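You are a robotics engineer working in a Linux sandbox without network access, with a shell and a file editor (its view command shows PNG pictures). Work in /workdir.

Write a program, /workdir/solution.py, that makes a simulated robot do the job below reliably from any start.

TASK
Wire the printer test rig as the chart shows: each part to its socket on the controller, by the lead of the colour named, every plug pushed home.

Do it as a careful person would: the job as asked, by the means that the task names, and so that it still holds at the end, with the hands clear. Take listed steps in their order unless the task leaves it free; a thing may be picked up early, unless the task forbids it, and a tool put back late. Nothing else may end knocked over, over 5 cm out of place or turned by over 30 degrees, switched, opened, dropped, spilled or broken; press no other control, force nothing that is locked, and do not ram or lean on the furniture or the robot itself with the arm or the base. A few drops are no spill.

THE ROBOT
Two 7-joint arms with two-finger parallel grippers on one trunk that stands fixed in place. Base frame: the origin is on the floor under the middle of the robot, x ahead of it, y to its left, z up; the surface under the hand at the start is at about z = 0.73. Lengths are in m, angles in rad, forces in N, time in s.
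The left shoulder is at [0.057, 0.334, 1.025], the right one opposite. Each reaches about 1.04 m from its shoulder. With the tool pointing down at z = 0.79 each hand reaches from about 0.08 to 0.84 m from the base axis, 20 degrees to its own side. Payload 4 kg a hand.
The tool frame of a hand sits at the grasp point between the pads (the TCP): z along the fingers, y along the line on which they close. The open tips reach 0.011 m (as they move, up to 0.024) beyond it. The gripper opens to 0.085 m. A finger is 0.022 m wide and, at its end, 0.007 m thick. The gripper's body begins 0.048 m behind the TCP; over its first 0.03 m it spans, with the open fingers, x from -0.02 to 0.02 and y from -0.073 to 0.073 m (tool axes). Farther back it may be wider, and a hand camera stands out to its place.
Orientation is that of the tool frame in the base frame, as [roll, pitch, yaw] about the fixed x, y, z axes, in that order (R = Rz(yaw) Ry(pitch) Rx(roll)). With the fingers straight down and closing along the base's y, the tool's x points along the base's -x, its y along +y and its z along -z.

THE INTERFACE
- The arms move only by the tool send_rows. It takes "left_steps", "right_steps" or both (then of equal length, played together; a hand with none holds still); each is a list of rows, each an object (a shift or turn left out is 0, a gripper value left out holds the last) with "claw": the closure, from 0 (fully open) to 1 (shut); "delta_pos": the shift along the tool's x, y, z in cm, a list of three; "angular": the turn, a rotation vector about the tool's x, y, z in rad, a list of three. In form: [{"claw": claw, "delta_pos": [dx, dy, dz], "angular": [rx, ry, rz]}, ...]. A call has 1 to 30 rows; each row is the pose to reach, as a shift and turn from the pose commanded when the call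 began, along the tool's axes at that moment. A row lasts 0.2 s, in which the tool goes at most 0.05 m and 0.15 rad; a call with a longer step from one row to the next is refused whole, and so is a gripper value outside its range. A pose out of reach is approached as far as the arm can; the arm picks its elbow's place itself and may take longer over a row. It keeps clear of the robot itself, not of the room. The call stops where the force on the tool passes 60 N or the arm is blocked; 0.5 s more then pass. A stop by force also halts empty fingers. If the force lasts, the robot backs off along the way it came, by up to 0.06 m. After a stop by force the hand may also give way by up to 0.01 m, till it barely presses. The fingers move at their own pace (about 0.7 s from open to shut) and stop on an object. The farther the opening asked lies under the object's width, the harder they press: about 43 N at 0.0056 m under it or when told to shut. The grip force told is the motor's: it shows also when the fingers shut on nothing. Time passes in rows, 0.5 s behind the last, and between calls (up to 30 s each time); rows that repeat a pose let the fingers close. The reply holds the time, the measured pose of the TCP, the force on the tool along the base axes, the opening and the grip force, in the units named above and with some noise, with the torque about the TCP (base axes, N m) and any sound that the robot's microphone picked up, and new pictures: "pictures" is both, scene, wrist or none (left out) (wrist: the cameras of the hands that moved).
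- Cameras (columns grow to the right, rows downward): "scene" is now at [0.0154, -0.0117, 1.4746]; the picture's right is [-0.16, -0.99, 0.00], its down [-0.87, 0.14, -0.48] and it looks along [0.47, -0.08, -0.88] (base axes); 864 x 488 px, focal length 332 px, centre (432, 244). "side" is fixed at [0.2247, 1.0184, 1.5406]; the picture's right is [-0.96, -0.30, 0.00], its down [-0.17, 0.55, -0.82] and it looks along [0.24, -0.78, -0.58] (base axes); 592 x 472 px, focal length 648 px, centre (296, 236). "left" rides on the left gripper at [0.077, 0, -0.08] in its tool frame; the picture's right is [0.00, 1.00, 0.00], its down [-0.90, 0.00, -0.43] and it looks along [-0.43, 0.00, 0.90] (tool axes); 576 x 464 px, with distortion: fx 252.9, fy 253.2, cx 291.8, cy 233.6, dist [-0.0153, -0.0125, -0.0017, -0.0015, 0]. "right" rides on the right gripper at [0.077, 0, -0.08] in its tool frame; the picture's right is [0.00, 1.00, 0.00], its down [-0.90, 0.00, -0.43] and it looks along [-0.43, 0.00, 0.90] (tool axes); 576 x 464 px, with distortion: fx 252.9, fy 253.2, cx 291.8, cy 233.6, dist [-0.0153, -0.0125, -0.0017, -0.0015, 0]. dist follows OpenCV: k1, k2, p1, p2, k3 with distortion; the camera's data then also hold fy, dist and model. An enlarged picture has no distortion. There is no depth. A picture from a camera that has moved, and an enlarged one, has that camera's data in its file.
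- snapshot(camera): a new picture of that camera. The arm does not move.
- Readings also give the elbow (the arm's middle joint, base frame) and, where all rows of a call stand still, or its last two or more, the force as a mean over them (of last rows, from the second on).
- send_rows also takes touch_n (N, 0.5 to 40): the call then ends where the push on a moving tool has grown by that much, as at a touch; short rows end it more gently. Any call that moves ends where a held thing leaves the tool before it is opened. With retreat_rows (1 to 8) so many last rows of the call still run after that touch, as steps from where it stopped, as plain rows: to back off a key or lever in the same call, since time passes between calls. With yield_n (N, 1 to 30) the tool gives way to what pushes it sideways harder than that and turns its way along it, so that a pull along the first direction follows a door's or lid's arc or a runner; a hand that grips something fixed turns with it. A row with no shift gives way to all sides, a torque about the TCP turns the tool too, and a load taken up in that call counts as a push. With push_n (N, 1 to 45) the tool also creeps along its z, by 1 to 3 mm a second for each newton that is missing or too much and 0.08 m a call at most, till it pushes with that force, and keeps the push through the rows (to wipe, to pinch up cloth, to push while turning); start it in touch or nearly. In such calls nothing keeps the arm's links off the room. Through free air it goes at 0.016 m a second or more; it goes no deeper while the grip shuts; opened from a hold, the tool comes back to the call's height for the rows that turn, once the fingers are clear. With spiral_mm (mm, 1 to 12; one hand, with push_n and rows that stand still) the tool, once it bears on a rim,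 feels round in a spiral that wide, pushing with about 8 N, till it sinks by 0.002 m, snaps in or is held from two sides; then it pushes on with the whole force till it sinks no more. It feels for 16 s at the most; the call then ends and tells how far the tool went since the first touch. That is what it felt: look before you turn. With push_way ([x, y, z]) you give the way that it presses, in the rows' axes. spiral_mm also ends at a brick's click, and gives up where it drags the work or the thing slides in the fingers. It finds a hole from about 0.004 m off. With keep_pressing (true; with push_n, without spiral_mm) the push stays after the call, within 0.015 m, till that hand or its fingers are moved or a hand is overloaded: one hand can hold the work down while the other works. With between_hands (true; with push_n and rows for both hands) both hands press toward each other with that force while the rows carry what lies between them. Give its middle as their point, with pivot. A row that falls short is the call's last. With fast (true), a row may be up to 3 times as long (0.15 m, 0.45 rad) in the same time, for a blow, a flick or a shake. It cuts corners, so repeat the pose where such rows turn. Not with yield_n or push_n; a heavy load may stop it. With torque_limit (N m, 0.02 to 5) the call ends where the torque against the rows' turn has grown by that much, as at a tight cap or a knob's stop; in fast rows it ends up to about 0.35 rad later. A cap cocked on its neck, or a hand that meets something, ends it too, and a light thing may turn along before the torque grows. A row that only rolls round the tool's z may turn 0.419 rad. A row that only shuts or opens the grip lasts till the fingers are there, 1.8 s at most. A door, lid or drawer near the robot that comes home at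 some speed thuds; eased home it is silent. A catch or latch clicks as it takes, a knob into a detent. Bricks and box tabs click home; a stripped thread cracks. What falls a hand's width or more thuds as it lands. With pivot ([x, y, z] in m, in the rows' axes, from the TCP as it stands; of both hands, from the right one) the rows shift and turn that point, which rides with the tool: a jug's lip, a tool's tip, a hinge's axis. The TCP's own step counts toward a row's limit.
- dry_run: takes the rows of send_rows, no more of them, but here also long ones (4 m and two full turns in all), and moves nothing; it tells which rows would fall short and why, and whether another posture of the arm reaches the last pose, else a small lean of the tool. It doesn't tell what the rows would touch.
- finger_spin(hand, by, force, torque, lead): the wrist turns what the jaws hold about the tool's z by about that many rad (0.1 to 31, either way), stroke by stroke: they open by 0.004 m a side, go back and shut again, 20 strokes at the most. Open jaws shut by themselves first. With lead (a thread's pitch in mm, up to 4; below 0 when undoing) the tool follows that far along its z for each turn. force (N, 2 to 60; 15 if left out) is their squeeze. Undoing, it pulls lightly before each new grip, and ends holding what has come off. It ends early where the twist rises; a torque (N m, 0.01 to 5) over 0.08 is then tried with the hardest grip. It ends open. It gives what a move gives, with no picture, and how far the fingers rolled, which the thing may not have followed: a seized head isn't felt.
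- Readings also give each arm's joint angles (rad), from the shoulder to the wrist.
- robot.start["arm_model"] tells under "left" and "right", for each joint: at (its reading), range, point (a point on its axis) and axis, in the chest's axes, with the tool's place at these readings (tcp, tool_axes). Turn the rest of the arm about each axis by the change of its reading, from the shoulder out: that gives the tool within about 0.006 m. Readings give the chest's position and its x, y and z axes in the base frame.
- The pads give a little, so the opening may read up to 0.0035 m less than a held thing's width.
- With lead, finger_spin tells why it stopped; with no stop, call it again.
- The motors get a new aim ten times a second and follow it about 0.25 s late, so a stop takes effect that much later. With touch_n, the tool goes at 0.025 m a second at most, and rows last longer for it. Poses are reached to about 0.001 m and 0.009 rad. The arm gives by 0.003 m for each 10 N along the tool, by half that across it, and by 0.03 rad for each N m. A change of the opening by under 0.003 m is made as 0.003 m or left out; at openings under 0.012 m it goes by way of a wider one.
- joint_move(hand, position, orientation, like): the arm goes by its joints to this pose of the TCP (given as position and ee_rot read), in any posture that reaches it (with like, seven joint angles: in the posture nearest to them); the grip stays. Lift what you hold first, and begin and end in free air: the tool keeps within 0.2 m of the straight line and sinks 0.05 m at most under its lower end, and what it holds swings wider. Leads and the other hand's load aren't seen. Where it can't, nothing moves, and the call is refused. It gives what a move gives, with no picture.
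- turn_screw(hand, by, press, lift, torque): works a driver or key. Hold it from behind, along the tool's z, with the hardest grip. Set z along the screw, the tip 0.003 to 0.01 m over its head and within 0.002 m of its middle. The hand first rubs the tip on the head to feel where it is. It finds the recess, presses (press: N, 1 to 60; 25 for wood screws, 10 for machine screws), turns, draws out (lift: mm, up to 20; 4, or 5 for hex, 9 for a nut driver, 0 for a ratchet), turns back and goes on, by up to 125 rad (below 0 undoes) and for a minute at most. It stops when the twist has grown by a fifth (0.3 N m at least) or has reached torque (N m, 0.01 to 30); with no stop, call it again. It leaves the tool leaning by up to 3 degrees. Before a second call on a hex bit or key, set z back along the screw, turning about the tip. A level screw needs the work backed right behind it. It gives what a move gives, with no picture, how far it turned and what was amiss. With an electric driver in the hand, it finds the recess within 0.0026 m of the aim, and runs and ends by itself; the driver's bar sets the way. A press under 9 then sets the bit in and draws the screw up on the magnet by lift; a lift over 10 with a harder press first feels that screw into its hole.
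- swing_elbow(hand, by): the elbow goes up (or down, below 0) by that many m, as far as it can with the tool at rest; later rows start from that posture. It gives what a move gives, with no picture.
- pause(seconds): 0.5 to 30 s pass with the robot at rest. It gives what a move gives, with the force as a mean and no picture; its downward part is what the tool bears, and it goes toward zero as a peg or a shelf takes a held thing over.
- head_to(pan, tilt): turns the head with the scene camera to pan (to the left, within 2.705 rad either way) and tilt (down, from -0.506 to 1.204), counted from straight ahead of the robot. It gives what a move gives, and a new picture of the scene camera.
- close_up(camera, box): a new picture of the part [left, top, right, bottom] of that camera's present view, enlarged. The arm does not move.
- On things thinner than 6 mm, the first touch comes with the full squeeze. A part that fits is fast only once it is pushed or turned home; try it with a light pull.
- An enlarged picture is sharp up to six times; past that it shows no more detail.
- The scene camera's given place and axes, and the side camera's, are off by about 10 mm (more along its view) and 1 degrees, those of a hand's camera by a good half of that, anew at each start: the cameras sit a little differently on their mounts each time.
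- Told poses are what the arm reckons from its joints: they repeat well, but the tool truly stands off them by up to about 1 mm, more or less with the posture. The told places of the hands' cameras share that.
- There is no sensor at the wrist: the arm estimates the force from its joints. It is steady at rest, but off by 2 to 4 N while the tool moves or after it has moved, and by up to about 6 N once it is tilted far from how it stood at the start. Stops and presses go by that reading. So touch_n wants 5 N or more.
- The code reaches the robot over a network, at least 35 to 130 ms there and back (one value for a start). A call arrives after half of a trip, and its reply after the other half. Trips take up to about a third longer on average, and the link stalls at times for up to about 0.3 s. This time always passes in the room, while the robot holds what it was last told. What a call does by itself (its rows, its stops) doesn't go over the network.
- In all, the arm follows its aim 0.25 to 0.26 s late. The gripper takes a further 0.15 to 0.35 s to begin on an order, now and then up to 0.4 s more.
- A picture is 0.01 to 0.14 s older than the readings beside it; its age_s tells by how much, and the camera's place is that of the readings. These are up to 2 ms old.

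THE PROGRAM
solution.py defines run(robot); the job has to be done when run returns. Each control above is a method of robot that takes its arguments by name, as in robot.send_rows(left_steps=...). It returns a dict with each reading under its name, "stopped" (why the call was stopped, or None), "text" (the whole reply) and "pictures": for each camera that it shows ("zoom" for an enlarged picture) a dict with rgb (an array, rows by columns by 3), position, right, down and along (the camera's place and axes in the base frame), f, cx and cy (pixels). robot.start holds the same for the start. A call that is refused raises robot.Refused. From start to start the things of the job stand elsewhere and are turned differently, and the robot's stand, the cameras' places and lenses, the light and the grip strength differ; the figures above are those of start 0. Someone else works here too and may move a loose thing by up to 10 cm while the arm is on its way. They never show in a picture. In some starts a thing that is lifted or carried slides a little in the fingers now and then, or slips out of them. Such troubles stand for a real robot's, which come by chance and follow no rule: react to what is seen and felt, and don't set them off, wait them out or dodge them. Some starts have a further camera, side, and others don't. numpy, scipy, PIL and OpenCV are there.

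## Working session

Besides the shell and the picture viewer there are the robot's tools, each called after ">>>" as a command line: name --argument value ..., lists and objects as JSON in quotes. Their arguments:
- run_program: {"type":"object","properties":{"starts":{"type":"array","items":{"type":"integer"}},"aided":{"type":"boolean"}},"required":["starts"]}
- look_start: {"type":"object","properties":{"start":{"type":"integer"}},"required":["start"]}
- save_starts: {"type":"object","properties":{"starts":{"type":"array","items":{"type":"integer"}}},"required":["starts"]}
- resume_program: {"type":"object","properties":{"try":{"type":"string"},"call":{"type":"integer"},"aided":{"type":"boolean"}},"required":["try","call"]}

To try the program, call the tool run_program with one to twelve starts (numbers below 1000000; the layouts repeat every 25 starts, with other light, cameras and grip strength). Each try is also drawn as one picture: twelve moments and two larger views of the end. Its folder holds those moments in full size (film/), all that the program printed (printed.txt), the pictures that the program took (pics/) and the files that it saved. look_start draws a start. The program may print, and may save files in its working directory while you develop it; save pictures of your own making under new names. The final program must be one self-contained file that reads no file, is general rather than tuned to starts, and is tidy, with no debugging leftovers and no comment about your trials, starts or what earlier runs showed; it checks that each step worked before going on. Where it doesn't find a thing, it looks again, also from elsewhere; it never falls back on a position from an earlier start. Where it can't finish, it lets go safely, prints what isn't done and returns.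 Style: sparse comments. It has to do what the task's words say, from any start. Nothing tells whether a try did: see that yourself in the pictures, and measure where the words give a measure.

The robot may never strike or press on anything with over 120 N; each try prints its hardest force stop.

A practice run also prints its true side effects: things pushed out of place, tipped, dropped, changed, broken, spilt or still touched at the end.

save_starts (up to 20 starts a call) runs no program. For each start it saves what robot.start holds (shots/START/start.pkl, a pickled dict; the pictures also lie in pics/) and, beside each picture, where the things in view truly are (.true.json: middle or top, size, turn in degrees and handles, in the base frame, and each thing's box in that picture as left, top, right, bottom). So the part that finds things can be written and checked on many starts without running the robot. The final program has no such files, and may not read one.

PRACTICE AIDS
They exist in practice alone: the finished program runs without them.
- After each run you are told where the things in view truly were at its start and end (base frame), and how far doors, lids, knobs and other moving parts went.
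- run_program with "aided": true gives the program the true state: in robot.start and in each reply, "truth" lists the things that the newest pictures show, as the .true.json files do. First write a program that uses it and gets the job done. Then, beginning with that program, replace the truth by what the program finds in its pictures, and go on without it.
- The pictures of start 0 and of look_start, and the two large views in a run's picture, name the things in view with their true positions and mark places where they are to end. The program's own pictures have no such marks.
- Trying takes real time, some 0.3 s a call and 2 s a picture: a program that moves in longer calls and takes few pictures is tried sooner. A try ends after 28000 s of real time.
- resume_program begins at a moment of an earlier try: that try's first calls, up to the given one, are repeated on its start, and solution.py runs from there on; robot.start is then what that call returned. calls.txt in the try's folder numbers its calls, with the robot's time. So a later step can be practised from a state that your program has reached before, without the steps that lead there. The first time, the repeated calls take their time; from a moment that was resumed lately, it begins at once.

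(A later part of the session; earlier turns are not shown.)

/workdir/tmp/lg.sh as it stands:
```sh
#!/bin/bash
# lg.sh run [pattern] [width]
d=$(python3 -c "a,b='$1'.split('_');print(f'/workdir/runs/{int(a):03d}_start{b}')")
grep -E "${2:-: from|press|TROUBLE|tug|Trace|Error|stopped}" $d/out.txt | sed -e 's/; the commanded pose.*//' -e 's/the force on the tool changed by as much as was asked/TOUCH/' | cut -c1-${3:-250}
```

```bash
cd /workdir && cat src/p7_plan.py
```

```text
# ---------------------------------------------------------------- the job

SPOTS = grid(np.arange(-0.25, -0.069, 0.02), np.arange(-0.45, 0.451, 0.015), [HALF_BODY[2]]).reshape(-1, 3)
BEND = 0.056

Move = namedtuple('Move', 'cost plug grip goal socket')


def under_arc(colour, points):
    """How deep points lie inside the bow that this lead will make when it is plugged in; 0 outside."""
    left, right = (s.y for s in WIRING[colour])
    half, sag = (left - right) / 2, 0.48 * np.sqrt(CABLE ** 2 - (left - right) ** 2)
    across = np.abs(points[..., 1] - (left + right) / 2) / (half + 0.035)
    back = np.maximum(-points[..., 0] - 0.034, 0) / (sag + 0.035)
    return np.maximum(1 - (across ** 3 + back ** 3) ** (1 / 3), 0)


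def same(plug, other):
    return plug.colour == other.colour and np.linalg.norm((plug.position - other.position)[:2]) < 0.025


class Plan:
    """The cheapest moves, of one plug at a time, that bring a lead to where `final(plug, places)` is low.

    The places are the lead's left and right plug as they lie, its two sockets, and the spots on the table.
    Costs count in moves.
    """

    def __init__(self, job, colour, final):
        self.job, self.colour, self.ends = job, colour, job.ends(colour)
        self.sockets = dict(enumerate(WIRING[colour], 2))
        self.places = np.vstack([[p.position for p in self.ends], [seat(s) for s in WIRING[colour]], SPOTS])
        self.seated = self.places[:, 2] > 0.02
        self.seated[:2] = False
        self.at = [next((n for n, s in self.sockets.items() if np.array_equal(seat(s), p.position)), end)
                   for end, p in enumerate(self.ends)]
        self.grips = [job.grips(p) if self.at[end] == end else [] for end, p in enumerate(self.ends)]
        entry = np.r_[np.inf, np.inf, 0, 0, job.crowding(colour)][:, None]
        self.steps = [(entry + self.pairing(side)).astype(np.float32) for side in (1, -1)]
        left, right = (final(p, self.places) for p in self.ends)
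        self.to_go = (left[:, None] + right).astype(np.float32)
        self.idle = self.to_go[tuple(self.at)]
        self.look_ahead()

    def pairing(self, side):
        """The cost of bringing the plug of this side to one place (rows) while its partner is at another (columns)."""
        roots = self.places - 0.021 * np.array([direction(p.heading) for p in self.ends] + [direction(0)] * (len(self.places) - 2))
        x, y = roots[:, :1], roots[:, 1:2]
        aside = side * (y - y.T)
        length = np.hypot(x - x.T, np.abs(aside) - BEND) + BEND
        plugging, anchored = self.seated[:, None], self.seated[None]
        springy = np.abs(aside) < 0.08
        beside_loose = np.where((length < SPAN) & (aside > 0.054), 0, np.inf)
        beside_seated = np.where((length < SPAN) & ~springy, 1.3 + 5 * np.maximum(length - 0.17, 0), np.inf)
        beside_seated += (aside < 0) * (0.7 if WIRING[self.colour][0].round else 3)
        first_in = np.where((length < SPAN + 0.04) & (aside > 0.02), 0.3 * springy + 5 * np.maximum(length - SPAN, 0), np.inf)
        last_in = np.where(aside == 0, np.inf, 0.2 * (aside < 0))
        cost = np.where(plugging, np.where(anchored, last_in, first_in), np.where(anchored, beside_seated, beside_loose))
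        bottom = (x + x.T) / 2 - 0.48 * np.sqrt(np.maximum(CABLE ** 2 - length ** 2, 0)) - 0.025
        covered = self.job.map.count([c for c in self.job.loose if c != self.colour], (bottom, np.maximum(x, x.T) + 0.02),
                                     (np.minimum(y, y.T) - 0.01, np.maximum(y, y.T) + 0.01))
        return cost + ~plugging * covered / 900

    def strain(self, grip, margin=0.0):
        """The cost of each place for a plug that is brought there in this grip."""
        job, facing = self.job, grip._replace(heading=grip.heading + self.job.turn_to_rig(grip))
        cost = job.strain(facing, np.where(self.seated[:, None], self.places * [0.2, 1, 0.2], self.places), margin)
        cost += np.where(self.seated, 0, job.overhang(facing, self.places))
        for n, socket in self.sockets.items():
            if grip.reversed or grip.lean < least_lean(socket) - 0.03:
                cost[n] = np.inf
        return cost

    def look_ahead(self):
        puts, takes = [], []
        for arm, pose in self.job.attitudes(np.array([-0.1, 0, 0]), [0.0], LEANS):
            grip = Grip(arm, pose.heading, pose.lean, False)
            puts.append(self.strain(grip).astype(np.float32))
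            takes.append(np.where(self.seated, np.inf, self.strain(grip, 0.018)).astype(np.float32))
            takes[-1][:2] = [min([1.5] + [cost for cost, g in grips if (g.arm, g.lean, g.reversed) == (arm, pose.lean, False)])
                             for grips in self.grips]
        for _ in range(6):
            for step, to_go in zip(self.steps, (self.to_go, self.to_go.T)):
                after = step + to_go
                for put, take in zip(puts, takes):
                    np.minimum(to_go, 1 + take[:, None] + np.min(put[:, None] + after, 0), out=to_go)

    def options(self, end, grip, cost=0.0, count=1):
        """The best moves of one plug in a given grip, to places that lie well apart."""
        to_go = self.to_go.T if end else self.to_go
        total = 1 + cost + self.strain(grip) + (self.steps[end] + to_go)[:, self.at[1 - end]]
        while count and np.isfinite(total.min()):
            n, count = int(total.argmin()), count - 1
            yield Move(total[n], self.ends[end], grip, self.places[n], self.sockets.get(n))
            total[np.linalg.norm(self.places - self.places[n], axis=1) < 0.03] = np.inf

    def moves(self):
        moves = [m for end, grips in enumerate(self.grips) for cost, grip in grips for m in self.options(end, grip, cost, 2)]
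        return sorted((m for m in moves if m.cost < self.idle), key=lambda m: m.cost)


class Job(Handler):
    def __init__(self, robot):
        super().__init__(robot)
        self.map, self.loose, self.order, self.current = None, {}, (), None
        self.taken, self.failed, self.laid = None, [], []

    def free_sockets(self, colour):
        return [s for s in WIRING[colour] if s not in self.seated]

    def ends(self, colour):
        """The lead's plugs, from its left to its right."""
        plugs = self.loose[colour] + [Plug(colour, seat(s)) for s in WIRING[colour] if s in self.seated]
        facing = sum(direction(p.heading) for p in plugs) if len(self.loose[colour]) == 2 else 0
        return sorted(plugs, key=lambda p: -p.position @ np.cross(UP, facing + direction(0)))

    def corrected(self, plug):
        return plug._replace(heading=self.sighted.heading) if self.sighted and same(plug, self.sighted) else plug

    def pinned_by(self, plug):
        """The plugged-in leads under whose cable this plug is caught."""
        return [c for c in WIRING if c != plug.colour and not self.free_sockets(c)
                and self.map.inside(c, plug.position) > -0.012 and self.map.lies_on(c, plug.colour)]

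    def draw_out(self, colour, line, pinned=()):
        """Drags the plug at the start of this line of cable points away from the rig. Returns False if there is no place to pinch."""
        table = self.map
        room = ndimage.distance_transform_edt(~(table.foreign(colour) | ~table.seen)) * CELL
        for n in range(3, min(len(line) - 2, 17)):
            point, along = line[n], (line[n + 2] - line[n - 2]) / np.linalg.norm(line[n + 2] - line[n - 2])
            if along[0] > 0.3:
                break
            free = room[tuple(table.index(point).astype(int))] > 0.022 and all(table.inside(c, point) < -0.015 for c in pinned)
            way = along - [0.7, 0, 0]
            drag = way / np.linalg.norm(way) * (min(0.008 * n + 0.04, 0.11) if pinned else 0.05)
            if free and point[0] < -0.06 and any(self.tug(point, np.arctan2(along[1], along[0]), drag * share) for share in (1, 0.5)):
                return True
        return False

    def crowding(self, colour):
        """A cost for each spot, for what lies on or near it and for having been tried for this lead before."""
        table = self.map
        cables = table.foreign(colour) | ~table.seen
        plugs = sum((table.cover(p, (BODY, TIP, BOOT)) for c, ps in self.loose.items() if c != colour for p in ps), 0 * table.seen) > 0
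        at = tuple(np.round(table.index(SPOTS)).astype(int).T)
        cost = sum(0.3 * (np.linalg.norm(SPOTS - spot, axis=1) < 0.025) for c, spot in self.laid if c == colour)
        for cells, back, ahead, side, price in ((cables, 24, 28, 24, 2), (cables, 60, 36, 34, 0.15), (plugs, 40, 36, 32, 3), (plugs, 90, 45, 46, 0.2)):
            hit = cv2.dilate(cells.astype(np.uint8), np.ones((back + ahead + 1, 2 * side + 1)), anchor=(side, back))
            cost = cost + price * hit[at]
        return cost

    def follow(self, plan):
        """Makes the plan's first move, or frees the plug for it. Returns False if there is none."""
        partner = lambda plug: plan.ends[plug is plan.ends[0]]
        move = next((m for m in plan.moves()[:25] if self.can_take(m.grip, m.plug, partner(m.plug), m.goal)), None)
        if move is None:
            return False
        plug = self.taken = move.plug
        print(f'{plug.colour}: from {plug.position[:2].round(3)} to {move.socket.name if move.socket else move.goal[:2].round(3)} cost {move.cost:.2f} call {self.robot.n} order {"".join(c[0] for c in self.order)}')  # DBG
        pinned, tries = self.pinned_by(plug), sum(same(plug, p) for p in self.failed)
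        hemmed = pinned or self.map.room_beside(plug)[0].min() < 0.021
        if (tries % 2 == 0 if hemmed else tries % 3 == 2) and self.draw_out(plug.colour, self.map.trace(plug), pinned):
            self.failed.append(plug)
        else:
            hold = self.pick(move.grip, plug, partner(plug))
            self.deliver(hold, plan.options(plug is plan.ends[1], hold.grip, count=8))
        return True

    def deliver(self, hold, moves):
        """Makes the first of these moves that suits the way in which the plug has come to be held."""
        colour = hold.plug.colour
        for move in moves:
            if on_side(hold.plug) and not WIRING[colour][0].round:
                ways = (1, -1) if len(self.laid) % 2 else (-1, 1)
                if move.socket or not any(self.roll_flat(hold, move.goal, way) for way in ways):
                    continue
            elif not self.can_bring(hold, move.goal):
                continue
            elif move.socket:
                return self.insert(hold, move.socket)
            else:
                self.lay(hold, move.goal)
            return self.laid.append((colour, move.goal))
        self.let_go(hold.grip.arm)
        raise Trouble(f'no place was in reach for the {colour} plug')

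    def choose_order(self):
        """The order of the leads in which the fewest plugs are covered, or passed over, by an earlier lead."""
        covered, clash = {}, {}
        for first, then in itertools.permutations(self.loose, 2):
            covered[first, then] = np.array([under_arc(first, p.position) > 0.05 for p in self.loose[then]], bool)
            ys = [p.position[1] for p in self.loose[first]] + [s.y for s in WIRING[first]]
            passed = sum(min(ys) < p.position[1] < max(ys) for p in self.loose[then])
            tangled = self.map.traps(then, first) or (covered[first, then].any() and self.map.traps(first, then))
            clash[first, then] = passed * (0.5 if np.ptp(ys) > 2 * SPAN else 0.1) + 2 * tangled

        def cost(order):
            parked = sum(np.any([covered[c, then] for c in order[:n]], 0).sum() for n, then in enumerate(order))
            begun = sum(n * (c == self.current or len(self.free_sockets(c)) == 1) for n, c in enumerate(order))
            return parked + sum(clash[pair] for pair in itertools.combinations(order, 2)) + 100 * begun

        return min(itertools.permutations(self.loose), key=cost)

    def shunt(self, colour):
        """Moves a lead off those that it lies on, and away from where those due before it will lie."""
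        if len(self.loose[colour]) < 2 or sum(c == colour for c, _ in self.laid) > 5:
            return False
        ys = {c: self.map.cells[self.map.leads[c]][:, 1] for c in self.loose}
        beneath = [c for c in self.loose if c != colour and self.map.traps(colour, c)]

        def final(plug, places):
            cost = np.linalg.norm(places - plug.position, axis=1) + np.where(places[:, 2] > 0.02, np.inf, 0)
            for n, earlier in enumerate(self.order[:self.order.index(colour)]):
                depth = under_arc(earlier, places)
                cost += (1.2 if n else 4) * (depth > 0.05) + 0.3 * (depth > 0)
            for lower in beneath:
                side = np.sign(ys[colour].mean() - ys[lower].mean())
                cost += 4 * (side * places[:, 1] < np.max(side * ys[lower]) + 0.015)
            return cost

        return self.follow(Plan(self, colour, final))

    def make_room(self, colour):
        """Moves one plug of a lead that lies on this one, or where this one will lie."""
        covered = [c for c in self.order[1:] if any(under_arc(colour, p.position) > 0.05 for p in self.loose[c])
                   and not self.map.traps(colour, c)]
        upper = [c for c in self.order[1:] if any(c != lower and self.map.traps(c, lower) for lower in [colour] + covered)]
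        return any(self.shunt(c) for c in upper + covered)

    def advance(self, colour):
        self.current = colour
        return self.follow(Plan(self, colour, lambda _, places: np.where(places[:, 2] > 0.02, 0, np.inf)))

    def search(self, colour):
        """Looks for a missing plug with the hand cameras, and failing that draws it out by its cable."""
        lines = [self.map.trace(plug) for plug in self.ends(colour)]
        places = [line[-1] for line in lines] + [np.array([-0.08, y, HALF_BODY[2]]) for y in (0.3, 0.1, -0.1, -0.3)]
        for n, place in enumerate(places):
            arm = self.hover([min(place[0], -0.06), place[1], 0.03], LEANS, 0.12)
            for plug in self.map_around(arm, place, 0.13)[1].plugs[colour]:
                if not any(same(plug, p) for p in self.loose[colour]):
                    self.loose[colour] = [*self.loose[colour], plug][:len(self.free_sockets(colour))]
            self.park(arm)
            if len(self.ends(colour)) == 2:
                return True
            if n < len(lines) and self.draw_out(colour, lines[n][::-1]):
                return False
        raise Trouble(f'a {colour} plug was not found')

    def inspect(self, colours):
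        """Looks at each plug that these leads have in a socket, and pushes it home if it is not."""
        plugged = [(s, c) for c in colours for s in WIRING[c] if s in self.seated]
        for socket, colour in sorted(plugged, key=lambda pair: pair[0].y):
            arm = self.hover(seat(socket) + [-0.01, 0, 0.02], leans_at(socket), 0.055)
            self.secure(arm, socket, colour, self.map_around(arm, np.array([-0.06, socket.y, 0]), 0.06)[1].usual)

    def step(self):
        self.map, self.taken = self.overview(), None
        for colour in WIRING:
            if sum(p.score > 0.6 for p in self.map.plugs[colour]) > len(self.free_sockets(colour)):
                self.inspect([colour])
        self.loose = {c: [self.corrected(p) for p in self.map.plugs[c][:len(self.free_sockets(c))]] for c in WIRING if self.free_sockets(c)}
        print('ends', {c: [(*p.position[:2].round(3).tolist(), round(float(p.heading), 1)) for p in e] for c, e in self.loose.items()})  # DBG
        self.order = self.choose_order()
        colour = self.order[0]
        if len(self.ends(colour)) < 2 and not self.search(colour):
            return
        if not (self.make_room(colour) or self.advance(colour)):
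            raise Trouble(f'no move was found for the {colour} lead')

    def wire(self):
        for arm in self.arms:
            arm.take_home_posture()
        self.find_rig()
        self.survey()
        troubles = 0
        for _ in range(36):
            try:
                if len(self.seated) == len(SOCKETS):
                    self.inspect(WIRING)
                    break
                self.step()
            except Trouble as trouble:
                troubles += 1
                self.failed += [self.taken] if self.taken else []
                print('TROUBLE', trouble, 'call', self.robot.n)
                if troubles > 5:
                    break
        self.overview()
        print('seated', len(self.seated), 'troubles', troubles, 'moves', _)


def run(robot):
    Job(robot).wire()
```

>>> run_program --starts '[1,2,10,6]'

```text
start 1: the program ran to its end; ended at 1173 s after 738 calls; force stops 0; side effects: none; picture: runs/018_start1/film.png
truly, at the start (base frame, m): blue test lead middle [0.813, 0.081, 0.733]; blue lead plug middle [0.708, 0.076, 0.737], turned 72.0 degrees; blue lead plug middle [0.732, 0.148, 0.737], turned 72.0 degrees; red test lead middle [0.805, 0.012, 0.735]; red lead plug middle [0.747, -0.078, 0.737], turned 126.0 degrees; red lead plug middle [0.702, -0.017, 0.737], turned 126.0 degrees; green test lead middle [0.807, -0.346, 0.733]; green lead plug middle [0.704, -0.316, 0.737], turned 53.0 degrees; green lead plug middle [0.749, -0.255, 0.737], turned 53.0 degrees; yellow test lead middle [0.865, 0.31, 0.733]; yellow lead plug middle [0.782, 0.244, 0.737], turned 107.0 degrees; yellow lead plug middle [0.759, 0.317, 0.737], turned 107.0 degrees; purple test lead middle [0.784, 0.277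, 0.74]; purple lead plug middle [0.693, 0.222, 0.737], turned 99.0 degrees; purple lead plug middle [0.681, 0.297, 0.737], turned 99.0 degrees; orange test lead middle [0.779, -0.188, 0.733]
truly, at the end (base frame, m): blue test lead middle [0.699, -0.177, 0.755]; blue lead plug middle [0.622, -0.07, 0.762], turned 89.0 degrees; blue lead plug middle [0.623, -0.285, 0.758], turned 90.0 degrees; red test lead middle [0.701, -0.103, 0.745]; red lead plug middle [0.621, -0.215, 0.762], turned 91.0 degrees; red lead plug middle [0.621, 0.01, 0.762], turned 90.0 degrees; green test lead middle [0.705, -0.084, 0.748]; green lead plug middle [0.621, -0.03, 0.762], turned 90.0 degrees; green lead plug middle [0.621, -0.145, 0.762], turned 90.0 degrees; yellow test lead middle [0.718, 0.149, 0.748]; yellow lead plug middle [0.621, 0.09, 0.762], turned 91.0 degrees; yellow lead plug middle [0.621, 0.205, 0.762], turned 90.0 degrees; purple test lead middle [0.691, 0.167, 0.753]; purple lead plug middle [0.621, 0.05, 0.762], turned 91.0 degrees; purple lead plug middle [0.621, 0.274, 0.763], turned 88.0 degrees; orange test lead middle [0.733, 0.155, 0.748]
seated 11 troubles 6 moves 26

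start 2: the program ran to its end; ended at 1017 s after 684 calls; force stops 0; side effects: none; picture: runs/018_start2/film.png
truly, at the start (base frame, m): blue test lead middle [0.778, 0.159, 0.733]; blue lead plug middle [0.691, 0.1, 0.737], turned 103.0 degrees; blue lead plug middle [0.674, 0.174, 0.737], turned 103.0 degrees; red test lead middle [0.776, 0.008, 0.733]; red lead plug middle [0.673, -0.02, 0.737], turned 85.0 degrees; red lead plug middle [0.68, 0.055, 0.737], turned 85.0 degrees; green test lead middle [0.792, -0.27, 0.733]; green lead plug middle [0.694, -0.321, 0.737], turned 99.0 degrees; green lead plug middle [0.691, -0.233, 0.737], turned 91.0 degrees; yellow test lead middle [0.803, 0.41, 0.733]; yellow lead plug middle [0.704, 0.371, 0.737], turned 91.0 degrees; yellow lead plug middle [0.703, 0.447, 0.737], turned 91.0 degrees; purple test lead middle [0.758, 0.291, 0.733]; purple lead plug middle [0.657, 0.258, 0.737], turned 87.0 degrees; purple lead plug middle [0.66, 0.334, 0.737], turned 88.0 degrees; orange test lead middle [0.752, -0.152, 0.733]
truly, at the end (base frame, m): blue test lead middle [0.649, -0.128, 0.756]; blue lead plug middle [0.572, -0.02, 0.762], turned 90.0 degrees; blue lead plug middle [0.573, -0.235, 0.759], turned 90.0 degrees; red test lead middle [0.65, -0.048, 0.743]; red lead plug middle [0.571, -0.165, 0.762], turned 90.0 degrees; red lead plug middle [0.571, 0.06, 0.762], turned 89.0 degrees; green test lead middle [0.655, -0.033, 0.748]; green lead plug middle [0.571, 0.02, 0.762], turned 90.0 degrees; green lead plug middle [0.571, -0.095, 0.762], turned 90.0 degrees; yellow test lead middle [0.654, 0.199, 0.748]; yellow lead plug middle [0.571, 0.255, 0.762], turned 89.0 degrees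; yellow lead plug middle [0.571, 0.14, 0.762], turned 90.0 degrees; purple test lead middle [0.651, 0.212, 0.744]; purple lead plug middle [0.571, 0.1, 0.762], turned 91.0 degrees; purple lead plug middle [0.571, 0.325, 0.762], turned 89.0 degrees; orange test lead middle [0.649, 0.288, 0.755]
seated 12 troubles 0 moves 19

start 10: the program ran to its end; ended at 482 s after 303 calls; force stops 0; side effects: none; picture: runs/018_start10/film.png
truly, at the start (base frame, m): blue test lead middle [0.794, 0.127, 0.733]; blue lead plug middle [0.698, 0.086, 0.737], turned 92.0 degrees; blue lead plug middle [0.695, 0.162, 0.737], turned 92.0 degrees; red test lead middle [0.817, -0.08, 0.733]; red lead plug middle [0.71, -0.087, 0.737], turned 73.0 degrees; red lead plug middle [0.732, -0.014, 0.737], turned 73.0 degrees; green test lead middle [0.859, -0.241, 0.733]; green lead plug middle [0.781, -0.314, 0.737], turned 113.0 degrees; green lead plug middle [0.752, -0.244, 0.737], turned 113.0 degrees; yellow test lead middle [0.844, 0.408, 0.733]; yellow lead plug middle [0.755, 0.348, 0.737], turned 103.0 degrees; yellow lead plug middle [0.738, 0.422, 0.737], turned 103.0 degrees; purple test lead middle [0.804, 0.221, 0.733]; purple lead plug middle [0.698, 0.209, 0.737], turned 75.0 degrees; purple lead plug middle [0.718, 0.283, 0.737], turned 75.0 degrees; orange test lead middle [0.785, -0.181, 0.733]
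truly, at the end (base frame, m): blue test lead middle [0.794, 0.127, 0.733]; blue lead plug middle [0.698, 0.086, 0.737], turned 92.0 degrees; blue lead plug middle [0.695, 0.162, 0.737], turned 92.0 degrees; red test lead middle [0.702, -0.103, 0.746]; red lead plug middle [0.621, -0.215, 0.762], turned 90.0 degrees; red lead plug middle [0.622, 0.01, 0.761], turned 90.0 degrees; green test lead middle [0.885, -0.203, 0.733]; green lead plug middle [0.8, -0.277, 0.737], turned 110.0 degrees; green lead plug middle [0.778, -0.179, 0.737], turned 99.0 degrees; yellow test lead middle [0.844, 0.408, 0.733]; yellow lead plug middle [0.755, 0.348, 0.737], turned 103.0 degrees; yellow lead plug middle [0.738, 0.422, 0.737], turned 103.0 degrees; purple test lead middle [0.804, 0.221, 0.733]; purple lead plug middle [0.698, 0.209, 0.737], turned 75.0 degrees; purple lead plug middle [0.718, 0.283, 0.737], turned 75.0 degrees; orange test lead middle [0.888, -0.074, 0.733]
seated 2 troubles 6 moves 11

start 6: the program ran to its end; ended at 1004 s after 664 calls; force stops 0; side effects: none; picture: runs/018_start6/film.png
truly, at the start (base frame, m): blue test lead middle [0.485, -0.153, 0.734]; blue lead plug middle [0.572, -0.082, 0.737], turned -68.0 degrees; blue lead plug middle [0.584, -0.165, 0.738], turned -71.0 degrees; red test lead middle [0.478, 0.018, 0.733]; red lead plug middle [0.581, 0.049, 0.737], turned -94.0 degrees; red lead plug middle [0.575, -0.027, 0.737], turned -94.0 degrees; green test lead middle [0.405, 0.328, 0.733]; green lead plug middle [0.512, 0.319, 0.737], turned -115.0 degrees; green lead plug middle [0.479, 0.25, 0.737], turned -115.0 degrees; yellow test lead middle [0.437, -0.31, 0.733]; yellow lead plug middle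 [0.542, -0.324, 0.737], turned -118.0 degrees; yellow lead plug middle [0.507, -0.391, 0.737], turned -118.0 degrees; purple test lead middle [0.497, -0.228, 0.734]; purple lead plug middle [0.598, -0.197, 0.737], turned -95.0 degrees; purple lead plug middle [0.595, -0.273, 0.737], turned -94.0 degrees; orange test lead middle [0.452, 0.197, 0.733]
truly, at the end (base frame, m): blue test lead middle [0.602, 0.178, 0.754]; blue lead plug middle [0.678, 0.07, 0.762], turned -91.0 degrees; blue lead plug middle [0.678, 0.285, 0.758], turned -90.0 degrees; red test lead middle [0.599, 0.103, 0.745]; red lead plug middle [0.679, 0.214, 0.762], turned -89.0 degrees; red lead plug middle [0.679, -0.01, 0.762], turned -91.0 degrees; green test lead middle [0.594, 0.084, 0.749]; green lead plug middle [0.679, 0.03, 0.761], turned -90.0 degrees; green lead plug middle [0.68, 0.144, 0.762], turned -90.0 degrees; yellow test lead middle [0.595, -0.155, 0.753]; yellow lead plug middle [0.679, -0.205, 0.762], turned -91.0 degrees; yellow lead plug middle [0.679, -0.09, 0.762], turned -90.0 degrees; purple test lead middle [0.602, -0.162, 0.749]; purple lead plug middle [0.679, -0.275, 0.762], turned -91.0 degrees; purple lead plug middle [0.679, -0.05, 0.762], turned -89.0 degrees; orange test lead middle [0.6, -0.238, 0.755]
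seated 12 troubles 0 moves 17
```

```bash
cd /workdir && echo ---1; tmp/lg.sh 18_1 ': from|TROUBLE|tug|Trace|press False' 170; echo ---10; tmp/lg.sh 18_10 ': from|TROUBLE|tug|Trace|press False|pick|ends' 330
```

```text
---1
orange: from [-0.075  0.172] to [-0.19  0.18] cost 3.44 call 42 order rgbpyo
orange: from [-0.116  0.244] to [-0.21  0.27] cost 1.83 call 62 order rgbpyo
  tug [-0.159  0.257  0.007] 2.8 [-0.049  0.01   0.   ] 0.0028 [ 0.0003  0.0001 -0.0001]
red: from [-0.139  0.107] to X motor cost 2.60 call 75 order rgbpyo
red: from [-0.083  0.062] to controller X cost 1.30 call 111 order rgbpyo
green: from [-0.142  0.286] to Y motor cost 2.48 call 147 order gbpyo
green: from [-0.084  0.332] to controller Y cost 1.26 call 184 order gbpyo
orange: from [-0.161  0.247] to [-0.17   0.285] cost 1.32 call 223 order bpyo
blue: from [-0.098 -0.045] to controller FAN cost 3.90 call 243 order bpyo
blue: from [-0.116 -0.106] to [-0.09 -0.03] cost 4.15 call 281 order bpyo
blue: from [-0.086 -0.032] to fan cost 1.96 call 301 order bpyo
purple: from [-0.086 -0.191] to controller FEED cost 2.16 call 336 order pyo
purple: from [-0.083 -0.22 ] to feed motor cost 1.06 call 374 order pyo
yellow: from [-0.174 -0.213] to controller Z cost 2.66 call 408 order yo
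yellow: from [-0.167 -0.254] to Z motor cost 2.63 call 428 order yo
yellow: from [-0.151 -0.083] to controller Z cost 1.74 call 465 order yo
orange: from [-0.17   0.284] to [-0.19  0.24] cost 11.64 call 503 order o
orange: from [-0.184  0.174] to [-0.15  0.  ] cost 10.23 call 523 order o
orange: from [-0.15   0.001] to [-0.15 -0.03] cost 9.67 call 543 order o
orange: from [-0.185  0.177] to [-0.13  0.03] cost 7.87 call 563 order o
orange: from [-0.148 -0.026] to controller HEAT cost 4.12 call 583 order o
orange: from [-0.112  0.03 ] to [-0.07  -0.255] cost 7.40 call 621 order o
orange: from [-0.08  -0.222] to heater cost 1.21 call 641 order o
TROUBLE the orange lead was held up on the way call 658
orange: from [-0.079 -0.219] to heater cost 1.22 call 662 order o
TROUBLE the orange lead was held up on the way call 679
orange: from [-0.076 -0.215] to heater cost 1.20 call 683 order o
TROUBLE the orange plug slipped out of the fingers call 695
orange: from [-0.169 -0.099] to [-0.07  -0.225] cost 8.86 call 707 order o
TROUBLE the orange plug is not where it was seen call 709
orange: from [-0.169 -0.099] to [-0.07  -0.225] cost 8.86 call 720 order o
TROUBLE the orange plug is not where it was seen call 722
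orange: from [-0.169 -0.099] to [-0.07  -0.225] cost 8.86 call 733 order o
TROUBLE the orange plug is not where it was seen call 735
---10
ends {'blue': [(-0.091, -0.056, -0.0), (-0.088, -0.131, -0.0)], 'red': [(-0.127, 0.046, -0.3), (-0.104, 0.118, -0.3)], 'green': [(-0.146, 0.274, 0.4), (-0.175, 0.345, 0.4)], 'yellow': [(-0.132, -0.389, 0.3), (-0.15, -0.316, 0.3)], 'purple': [(-0.092, -0.178, -0.3), (-0.112, -0.251, -0.3)], 'orange': [(-0.092, 0.169, -0.3), (-0.0
orange: from [-0.072  0.242] to [-0.07  0.42] cost 5.11 call 42 order rgbpyo
  pick orange [-0.069  0.242  0.007] h -0.28 p 0.00 r 0.00 score 0.94 room [0.06 0.06] [0.06 0.06] right lean 0.0 twist 0.00
ends {'blue': [(-0.091, -0.056, -0.0), (-0.088, -0.131, -0.0)], 'red': [(-0.127, 0.046, -0.3), (-0.104, 0.118, -0.3)], 'green': [(-0.174, 0.344, 0.3), (-0.145, 0.274, 0.4)], 'yellow': [(-0.132, -0.389, 0.3), (-0.15, -0.316, 0.3)], 'purple': [(-0.092, -0.178, -0.3), (-0.112, -0.251, -0.3)], 'orange': [(-0.087, 0.196, -1.0), (-0.0
green: from [-0.145  0.274] to [-0.19   0.105] cost 7.59 call 62 order rgbpyo
  pick green [-0.143  0.273  0.007] h 0.38 p 0.00 r 0.00 score 0.88 room [0.06 0.06] [0.06  0.007] right lean -0.45 twist 0.00
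ends {'blue': [(-0.091, -0.056, -0.0), (-0.088, -0.131, -0.0)], 'red': [(-0.127, 0.046, -0.3), (-0.105, 0.118, -0.3)], 'green': [(-0.18, 0.101, -0.3), (-0.172, 0.325, 0.9)], 'yellow': [(-0.132, -0.389, 0.3), (-0.15, -0.316, 0.3)], 'purple': [(-0.092, -0.178, -0.3), (-0.112, -0.251, -0.3)], 'orange': [(-0.154, 0.165, -0.1), (-0.1
green: from [-0.18   0.101] to [-0.17  0.21] cost 3.53 call 84 order rgbpyo
  pick green [-0.177  0.1    0.007] h -0.30 p 0.00 r 0.00 score 0.92 room [0.056 0.06 ] [0.037 0.032] right lean -0.45 twist 0.00
ends {'blue': [(-0.091, -0.056, -0.0), (-0.088, -0.131, -0.0)], 'red': [(-0.127, 0.046, -0.3), (-0.104, 0.118, -0.3)], 'green': [(-0.194, 0.308, 0.3), (-0.172, 0.21, -0.0)], 'yellow': [(-0.132, -0.389, 0.3), (-0.15, -0.316, 0.3)], 'purple': [(-0.112, -0.251, -0.3), (-0.092, -0.178, -0.3)], 'orange': [(-0.158, 0.166, -0.1), (-0.1
orange: from [-0.158  0.166] to [-0.19   0.015] cost 7.17 call 104 order rbpyog
  pick orange [-0.155  0.165  0.007] h -0.15 p 0.00 r 0.00 score 0.91 room [0.032 0.06 ] [0.035 0.022] right lean -0.6 twist 0.00
ends {'blue': [(-0.091, -0.056, -0.0), (-0.088, -0.131, -0.0)], 'red': [(-0.127, 0.046, -0.3), (-0.104, 0.118, -0.3)], 'green': [(-0.172, 0.21, 0.1), (-0.194, 0.308, 0.3)], 'yellow': [(-0.132, -0.389, 0.3), (-0.15, -0.316, 0.3)], 'purple': [(-0.092, -0.178, -0.3), (-0.112, -0.251, -0.3)], 'orange': [(-0.191, 0.017, -0.5), (-0.20
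red: from [-0.104  0.118] to X motor cost 2.63 call 124 order rgbpyo
  pick red [-0.102  0.117  0.007] h -0.30 p 0.00 r 0.00 score 0.93 room [0.06 0.06] [0.06 0.06] right lean -0.1 twist 0.00
ends {'blue': [(-0.091, -0.056, -0.0), (-0.088, -0.131, -0.0)], 'red': [(-0.118, 0.059, -1.0)], 'green': [(-0.194, 0.308, 0.3), (-0.172, 0.21, 0.1)], 'yellow': [(-0.132, -0.389, 0.3), (-0.15, -0.316, 0.3)], 'purple': [(-0.092, -0.178, -0.3), (-0.112, -0.251, -0.3)], 'orange': [(-0.191, 0.017, -0.5), (-0.207, 0.222, 0.7)]}
red: from [-0.118  0.059] to controller X cost 1.49 call 162 order rgbpyo
  pick red [-0.115  0.059  0.007] h -1.02 p 0.00 r 0.00 score 0.94 room [0.06 0.06] [0.06 0.06] left lean -0.3 twist 0.00
  press False 0.2/3 0.2/6 0.3/7 0.3/11 0.4/14 [-14.   2.  -6.] [ 2.4 -1.1 -0.3] [ 0.   0.2 -0.3] -0.019
  press False 0.2/3 0.0/6 0.1/8 0.1/12 0.1/15 [-15.   3.  -5.] [ 2.1 -0.7  0.9] [ 0.   0.1 -0.8] -0.029
ends {'blue': [(-0.091, -0.056, -0.0), (-0.088, -0.131, -0.0)], 'green': [(-0.172, 0.21, 0.1), (-0.194, 0.308, 0.3)], 'yellow': [(-0.132, -0.389, 0.3), (-0.15, -0.316, 0.3)], 'purple': [(-0.092, -0.178, -0.3), (-0.112, -0.251, -0.3)], 'orange': [(-0.191, 0.017, -0.5), (-0.202, 0.222, 0.5)]}
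green: from [-0.172  0.21 ] to Y motor cost 2.91 call 226 order gbpyo
  pick green [-0.169  0.209  0.007] h 0.15 p 0.00 r 0.00 score 0.88 room [0.011 0.06 ] [0.008 0.06 ] right lean -0.2 twist 0.00
TROUBLE the fingers met something beside the green plug call 235
ends {'blue': [(-0.091, -0.056, -0.0), (-0.088, -0.131, -0.0)], 'green': [(-0.172, 0.209, 0.1), (-0.194, 0.308, 0.3)], 'yellow': [(-0.132, -0.389, 0.3), (-0.15, -0.316, 0.3)], 'purple': [(-0.092, -0.178, -0.3), (-0.112, -0.251, -0.3)], 'orange': [(-0.19, 0.017, -0.5), (-0.202, 0.222, 0.5)]}
green: from [-0.172  0.209] to Y motor cost 2.91 call 239 order gbpyo
  pick green [-0.169  0.208  0.007] h 0.16 p 0.00 r 0.00 score 0.89 room [0.01 0.06] [0.011 0.06 ] right lean -0.2 twist 0.00
TROUBLE the fingers met something beside the green plug call 248
ends {'blue': [(-0.091, -0.056, -0.0), (-0.088, -0.131, -0.0)], 'green': [(-0.172, 0.209, 0.1), (-0.194, 0.308, 0.3)], 'yellow': [(-0.132, -0.389, 0.3), (-0.15, -0.316, 0.3)], 'purple': [(-0.092, -0.178, -0.3), (-0.112, -0.251, -0.3)], 'orange': [(-0.19, 0.017, -0.5), (-0.202, 0.222, 0.5)]}
green: from [-0.172  0.209] to Y motor cost 2.91 call 252 order gbpyo
  pick green [-0.17   0.209  0.007] h 0.16 p 0.00 r 0.00 score 0.88 room [0.01 0.06] [0.01 0.06] right lean -0.2 twist 0.00
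TROUBLE the fingers met something beside the green plug call 261
ends {'blue': [(-0.091, -0.056, -0.0), (-0.088, -0.131, -0.0)], 'green': [(-0.172, 0.209, 0.1), (-0.194, 0.308, 0.3)], 'yellow': [(-0.132, -0.389, 0.3), (-0.15, -0.316, 0.3)], 'purple': [(-0.092, -0.178, -0.3), (-0.112, -0.251, -0.3)], 'orange': [(-0.19, 0.017, -0.5), (-0.203, 0.221, 0.5)]}
green: from [-0.172  0.209] to Y motor cost 2.91 call 265 order gbpyo
  pick green [-0.17   0.208  0.007] h 0.15 p 0.00 r 0.00 score 0.89 room [0.01 0.06] [0.01 0.06] right lean -0.2 twist 0.00
TROUBLE the fingers met something beside the green plug call 274
ends {'blue': [(-0.091, -0.056, -0.0), (-0.088, -0.131, -0.0)], 'green': [(-0.172, 0.209, 0.1), (-0.194, 0.308, 0.3)], 'yellow': [(-0.132, -0.389, 0.3), (-0.15, -0.316, 0.3)], 'purple': [(-0.092, -0.178, -0.3), (-0.112, -0.251, -0.3)], 'orange': [(-0.19, 0.017, -0.5), (-0.203, 0.221, 0.5)]}
green: from [-0.172  0.209] to Y motor cost 2.91 call 278 order gbpyo
  pick green [-0.17   0.208  0.007] h 0.15 p 0.00 r 0.00 score 0.90 room [0.009 0.06 ] [0.01 0.06] right lean -0.2 twist 0.00
TROUBLE the fingers met something beside the green plug call 287
ends {'blue': [(-0.091, -0.056, -0.0), (-0.088, -0.131, -0.0)], 'green': [(-0.172, 0.209, 0.1), (-0.194, 0.308, 0.3)], 'yellow': [(-0.132, -0.389, 0.3), (-0.15, -0.316, 0.3)], 'purple': [(-0.092, -0.178, -0.3), (-0.112, -0.25, -0.3)], 'orange': [(-0.19, 0.017, -0.5), (-0.203, 0.221, 0.5)]}
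green: from [-0.172  0.209] to Y motor cost 2.91 call 291 order gbpyo
  pick green [-0.17   0.208  0.007] h 0.15 p 0.00 r 0.00 score 0.89 room [0.01 0.06] [0.011 0.06 ] right lean -0.2 twist 0.00
TROUBLE the fingers met something beside the green plug call 300
```

```bash
cd /workdir && cat tmp/sh.py tmp/rl.py tmp/t7.py; ls runs/018_start10/pics | head -100 | tr '\n' ' '; cat runs/018_start10/calls.txt | head -70 | cut -c1-100
```

```text
import sys; sys.path.insert(0,'/workdir/tmp')
from rl import *
# sh.py ncol w run:idx,idx,lo-hi ...   (idx = first picture at or after that call; 'oN' = overview pair at or before N, stitched)
ims=[];names=[]
for a in sys.argv[3:]:
    r,l=a.split(':'); P=pics(load(r))
    for t in l.split(','):
        if t[0]=='o':
            S=[(i,p) for i,c,p in P if c=='scene' and i<=int(t[1:])][-2:]
            A=sorted(S,key=lambda s:-s[1]['cx']); 
            from lib import View,grid
            vs=[View(p) for i,p in S]; mid=np.mean([v.cast(np.array(v.rgb.shape[1::-1])/2,0.737) for v in vs],0)
            g=grid(mid[0]+np.arange(0.22,-0.2,-0.001),mid[1]+np.arange(0.5,-0.5,-0.001),[0.737]); im=np.zeros(g.shape,np.uint8)
            for v in vs: m=v.covers(g,1); im[m]=v.sample(g)[m]
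            ims.append(im); names.append(f'{r} {t}')
        else:
            Q=[(i,p) for i,c,p in P if int(t.split('-')[0])<=i<=int(t.split('-')[1]) and c!='scene'] if '-' in t else [(i,p) for i,c,p in P if i>=int(t)][:1]
            ims+=[p['rgb'] for i,p in Q]; names+=[f'{r} {i}' for i,p in Q]
sheet(ims,ncol=int(sys.argv[1]),w=int(sys.argv[2]),names=names)
import pickle,glob,cv2,numpy as np,os
def rundir(n):
    a,b=str(n).split('_'); return f'/workdir/runs/{int(a):03d}_start{b}'
class Lazy(dict):
    def get(s,k,d=None): return s[k] if k=='rgb' or k in s else d
    def __missing__(s,k):
        if k=='rgb': return np.ascontiguousarray(cv2.imread(s['file'])[...,::-1])
        raise KeyError(k)
def load(n):
    d=rundir(n); out=[]; f=open(d+'/log.pkl','rb')
    while True:
        try: out.append(pickle.load(f))
        except EOFError: break
    files=sorted(glob.glob(d+'/pics/*.png'),key=lambda x:(int(os.path.basename(x).split('_')[0]),x))
    by={}
    for x in files: by.setdefault(os.path.basename(x).split('_',1)[1][:-4],[]).append(x)
    for i,(name,kw,e) in enumerate(out):
        if isinstance(e,dict) and e.get('pictures'):
            for k in e['pictures']:
                e['pictures'][k]=Lazy(e['pictures'][k],file=by[k].pop(0) if by.get(k) else None)
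    return out
def pics(L): return [(i,kw.get('camera','scene'),p) for i,(n,kw,e) in enumerate(L) if i and isinstance(e,dict) for p in (e.get('pictures') or {}).values()]
def sheet(ims,out='/workdir/tmp/a.png',ncol=3,w=576,names=None):
    o=[]
    for k,im in enumerate(ims):
        if im.ndim==2: im=np.dstack([im]*3)
        if im.dtype!=np.uint8: im=np.clip(im*255,0,255).astype(np.uint8)
        h=int(im.shape[0]*w/im.shape[1]); im=cv2.resize(np.ascontiguousarray(im[...,::-1]),(w,h),interpolation=cv2.INTER_AREA if w<im.shape[1] else cv2.INTER_LINEAR)
        if names: cv2.putText(im,str(names[k]),(4,14),0,0.5,(0,0,255),1)
        o.append(im)
    H=max(i.shape[0] for i in o)
    o=[np.pad(i,((0,H-i.shape[0]),(0,0),(0,0))) for i in o]
    while len(o)%ncol: o.append(np.zeros_like(o[0]))
    cv2.imwrite(out,np.vstack([np.hstack(o[i:i+ncol]) for i in range(0,len(o),ncol)]))
class Done(BaseException): pass
class Replay:
    class Refused(Exception): pass
    def __init__(s,n): s.L=load(n); s.start=s.L[0][2]; s.n=0
    def __getattr__(s,name):
        def call(**kw):
            s.n+=1
            if s.n>=len(s.L) or s.L[s.n][0]!=name: raise Done(f'{s.n} {name}')
            e=s.L[s.n][2]
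            if isinstance(e,str): raise s.Refused(e)
            return e
        return call
if __name__=='__main__':
    import sys
    L=load(sys.argv[1]); P={i:p for i,c,p in pics(L)}
    if len(sys.argv)==2: print([(i,c) for i,c,p in pics(L)])
    else:
        idx=[]
        for a in sys.argv[4:]:
            if '-' in a: lo,hi=map(int,a.split('-')); idx+=[i for i in P if lo<=i<=hi]
            else: idx.append(int(a))
        sheet([P[i]['rgb'] for i in idx],ncol=int(sys.argv[2]),w=int(sys.argv[3]),names=idx)
import sys,time; sys.path.insert(0,'/workdir/tmp')
from rl import *; from lib import *
import lib
def setup(run):
    r=Replay(run); j=Job(r)
    lib.print=lambda *a,**k:None
    for a in j.arms: a.take_home_posture()
    j.find_rig(); j.survey(); del lib.print
    return r,j
if __name__=='__main__':
  for run in sys.argv[1:]:
    r,j=setup(run); m=j.overview(); L=r.L
    ims=[]
    for i,c,p in pics(L):
        if c in('left','right') and L[i-2][0]=='send_rows' and 'claw' in L[i-2][1][c+'_steps'][0] and 'angular' in L[i-1][1].get(c+'_steps',[{}])[0] and i>45:
            arm=j.arms[c=='right']; v=View(p,arm.mount); y=j.rig.local(L[i-1][2][c+'_position'])[1]
            s=min(SOCKETS,key=lambda s:abs(s.y-y)); col=[k for k in WIRING if s in WIRING[k]][0]
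            lib.white_of=lambda v: np.median(balanced_cast,0)
            hov=[q for k,cc,q in pics(L) if cc==c and k<i][-4]
            balanced_cast=restored(hov['rgb']).reshape(-1,3)
            g=gap_at(v,j.rig,s,col); print(run,s.name,g and np.round(np.array(g)*[1000,1000,1],2)); ims.append(v.rgb)
    if len(ims)>5: sheet(ims,ncol=6,w=300)
000_left.json 000_left.png 000_right.json 000_right.png 000_scene.json 000_scene.png 000_side.json 000_side.png 006_scene.json 006_scene.png 007_zoom.json 007_zoom.png 008_zoom.json 008_zoom.png 011_zoom.json 011_zoom.png 015_zoom.json 015_zoom.png 019_zoom.json 019_zoom.png 022_zoom.json 022_zoom.png 025_zoom.json 025_zoom.png 030_zoom.json 030_zoom.png 034_zoom.json 034_zoom.png 037_zoom.json 037_zoom.png 041_zoom.json 041_zoom.png 044_zoom.json 044_zoom.png 047_zoom.json 047_zoom.png 048_zoom.json 048_zoom.png 052_zoom.json 052_zoom.png 054_zoom.json 054_zoom.png 061_zoom.json 061_zoom.png 071_zoom.json 071_zoom.png 072_zoom.json 072_zoom.png 076_zoom.json 076_zoom.png 079_zoom.json 079_zoom.png 086_zoom.json 086_zoom.png 098_zoom.json 098_zoom.png 099_zoom.json 099_zoom.png 103_zoom.json 103_zoom.png 105_zoom.json 105_zoom.png 112_zoom.json 112_zoom.png 122_zoom.json 122_zoom.png 123_zoom.json 123_zoom.png 126_zoom.json 126_zoom.png 129_zoom.json 129_zoom.png 135_zoom.json 135_zoom.png 145_zoom.json 145_zoom.png 146_zoom.json 146_zoom.png 149_zoom.json 149_zoom.png 151_zoom.json 151_zoom.png 158_zoom.json 158_zoom.png 163_zoom.json 163_zoom.png 184_zoom.json 184_zoom.png 187_zoom.json 187_zoom.png 188_zoom.json 188_zoom.png 191_zoom.json 191_zoom.png 193_zoom.json 193_zoom.png 200_zoom.json 200_zoom.png 204_zoom.json 204_zoom.png 1 1.5 s send_rows
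2 5.0 s joint_move
3 6.1 s send_rows
4 8.8 s joint_move
5 10.0 s head_to
6 10.2 s close_up
7 10.4 s close_up
8 10.5 s dry_run
9 14.8 s send_rows
10 15.0 s close_up
11 15.2 s dry_run
12 17.2 s send_rows
13 17.3 s close_up
14 17.4 s dry_run
15 20.6 s send_rows
16 20.7 s close_up
17 20.8 s dry_run
18 23.0 s send_rows
19 23.1 s close_up
20 23.2 s dry_run
21 24.8 s send_rows
22 25.0 s close_up
23 29.4 s send_rows
24 29.5 s dry_run
25 33.6 s send_rows
26 33.7 s close_up
27 33.9 s dry_run
28 35.9 s send_rows
29 36.0 s close_up
30 36.1 s dry_run
31 39.3 s send_rows
32 39.4 s close_up
33 39.5 s dry_run
34 41.7 s send_rows
35 41.9 s close_up
36 42.0 s dry_run
37 43.5 s send_rows
38 43.6 s close_up
39 47.9 s send_rows
40 49.4 s close_up
41 49.5 s close_up
42 51.3 s dry_run
43 56.0 s send_rows
44 56.1 s close_up
45 58.9 s send_rows
46 59.0 s close_up
47 59.2 s dry_run
48 60.8 s send_rows
49 62.1 s send_rows
50 63.9 s send_rows
51 65.5 s send_rows
52 65.7 s close_up
53 65.8 s dry_run
54 79.0 s send_rows
55 80.4 s send_rows
56 81.7 s send_rows
57 83.3 s send_rows
58 84.5 s send_rows
59 88.9 s send_rows
60 89.0 s close_up
61 89.2 s close_up
62 90.9 s dry_run
63 94.7 s send_rows
64 94.8 s close_up
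65 98.1 s send_rows
66 98.2 s close_up
67 98.5 s dry_run
68 99.7 s send_rows
69 100.9 s send_rows
70 102.8 s send_rows
```

```bash
cd /workdir && python3 tmp/sh.py 2 800 18_10:o42,o62,o84,o104,o124,o226
```

```text
(no output)
```

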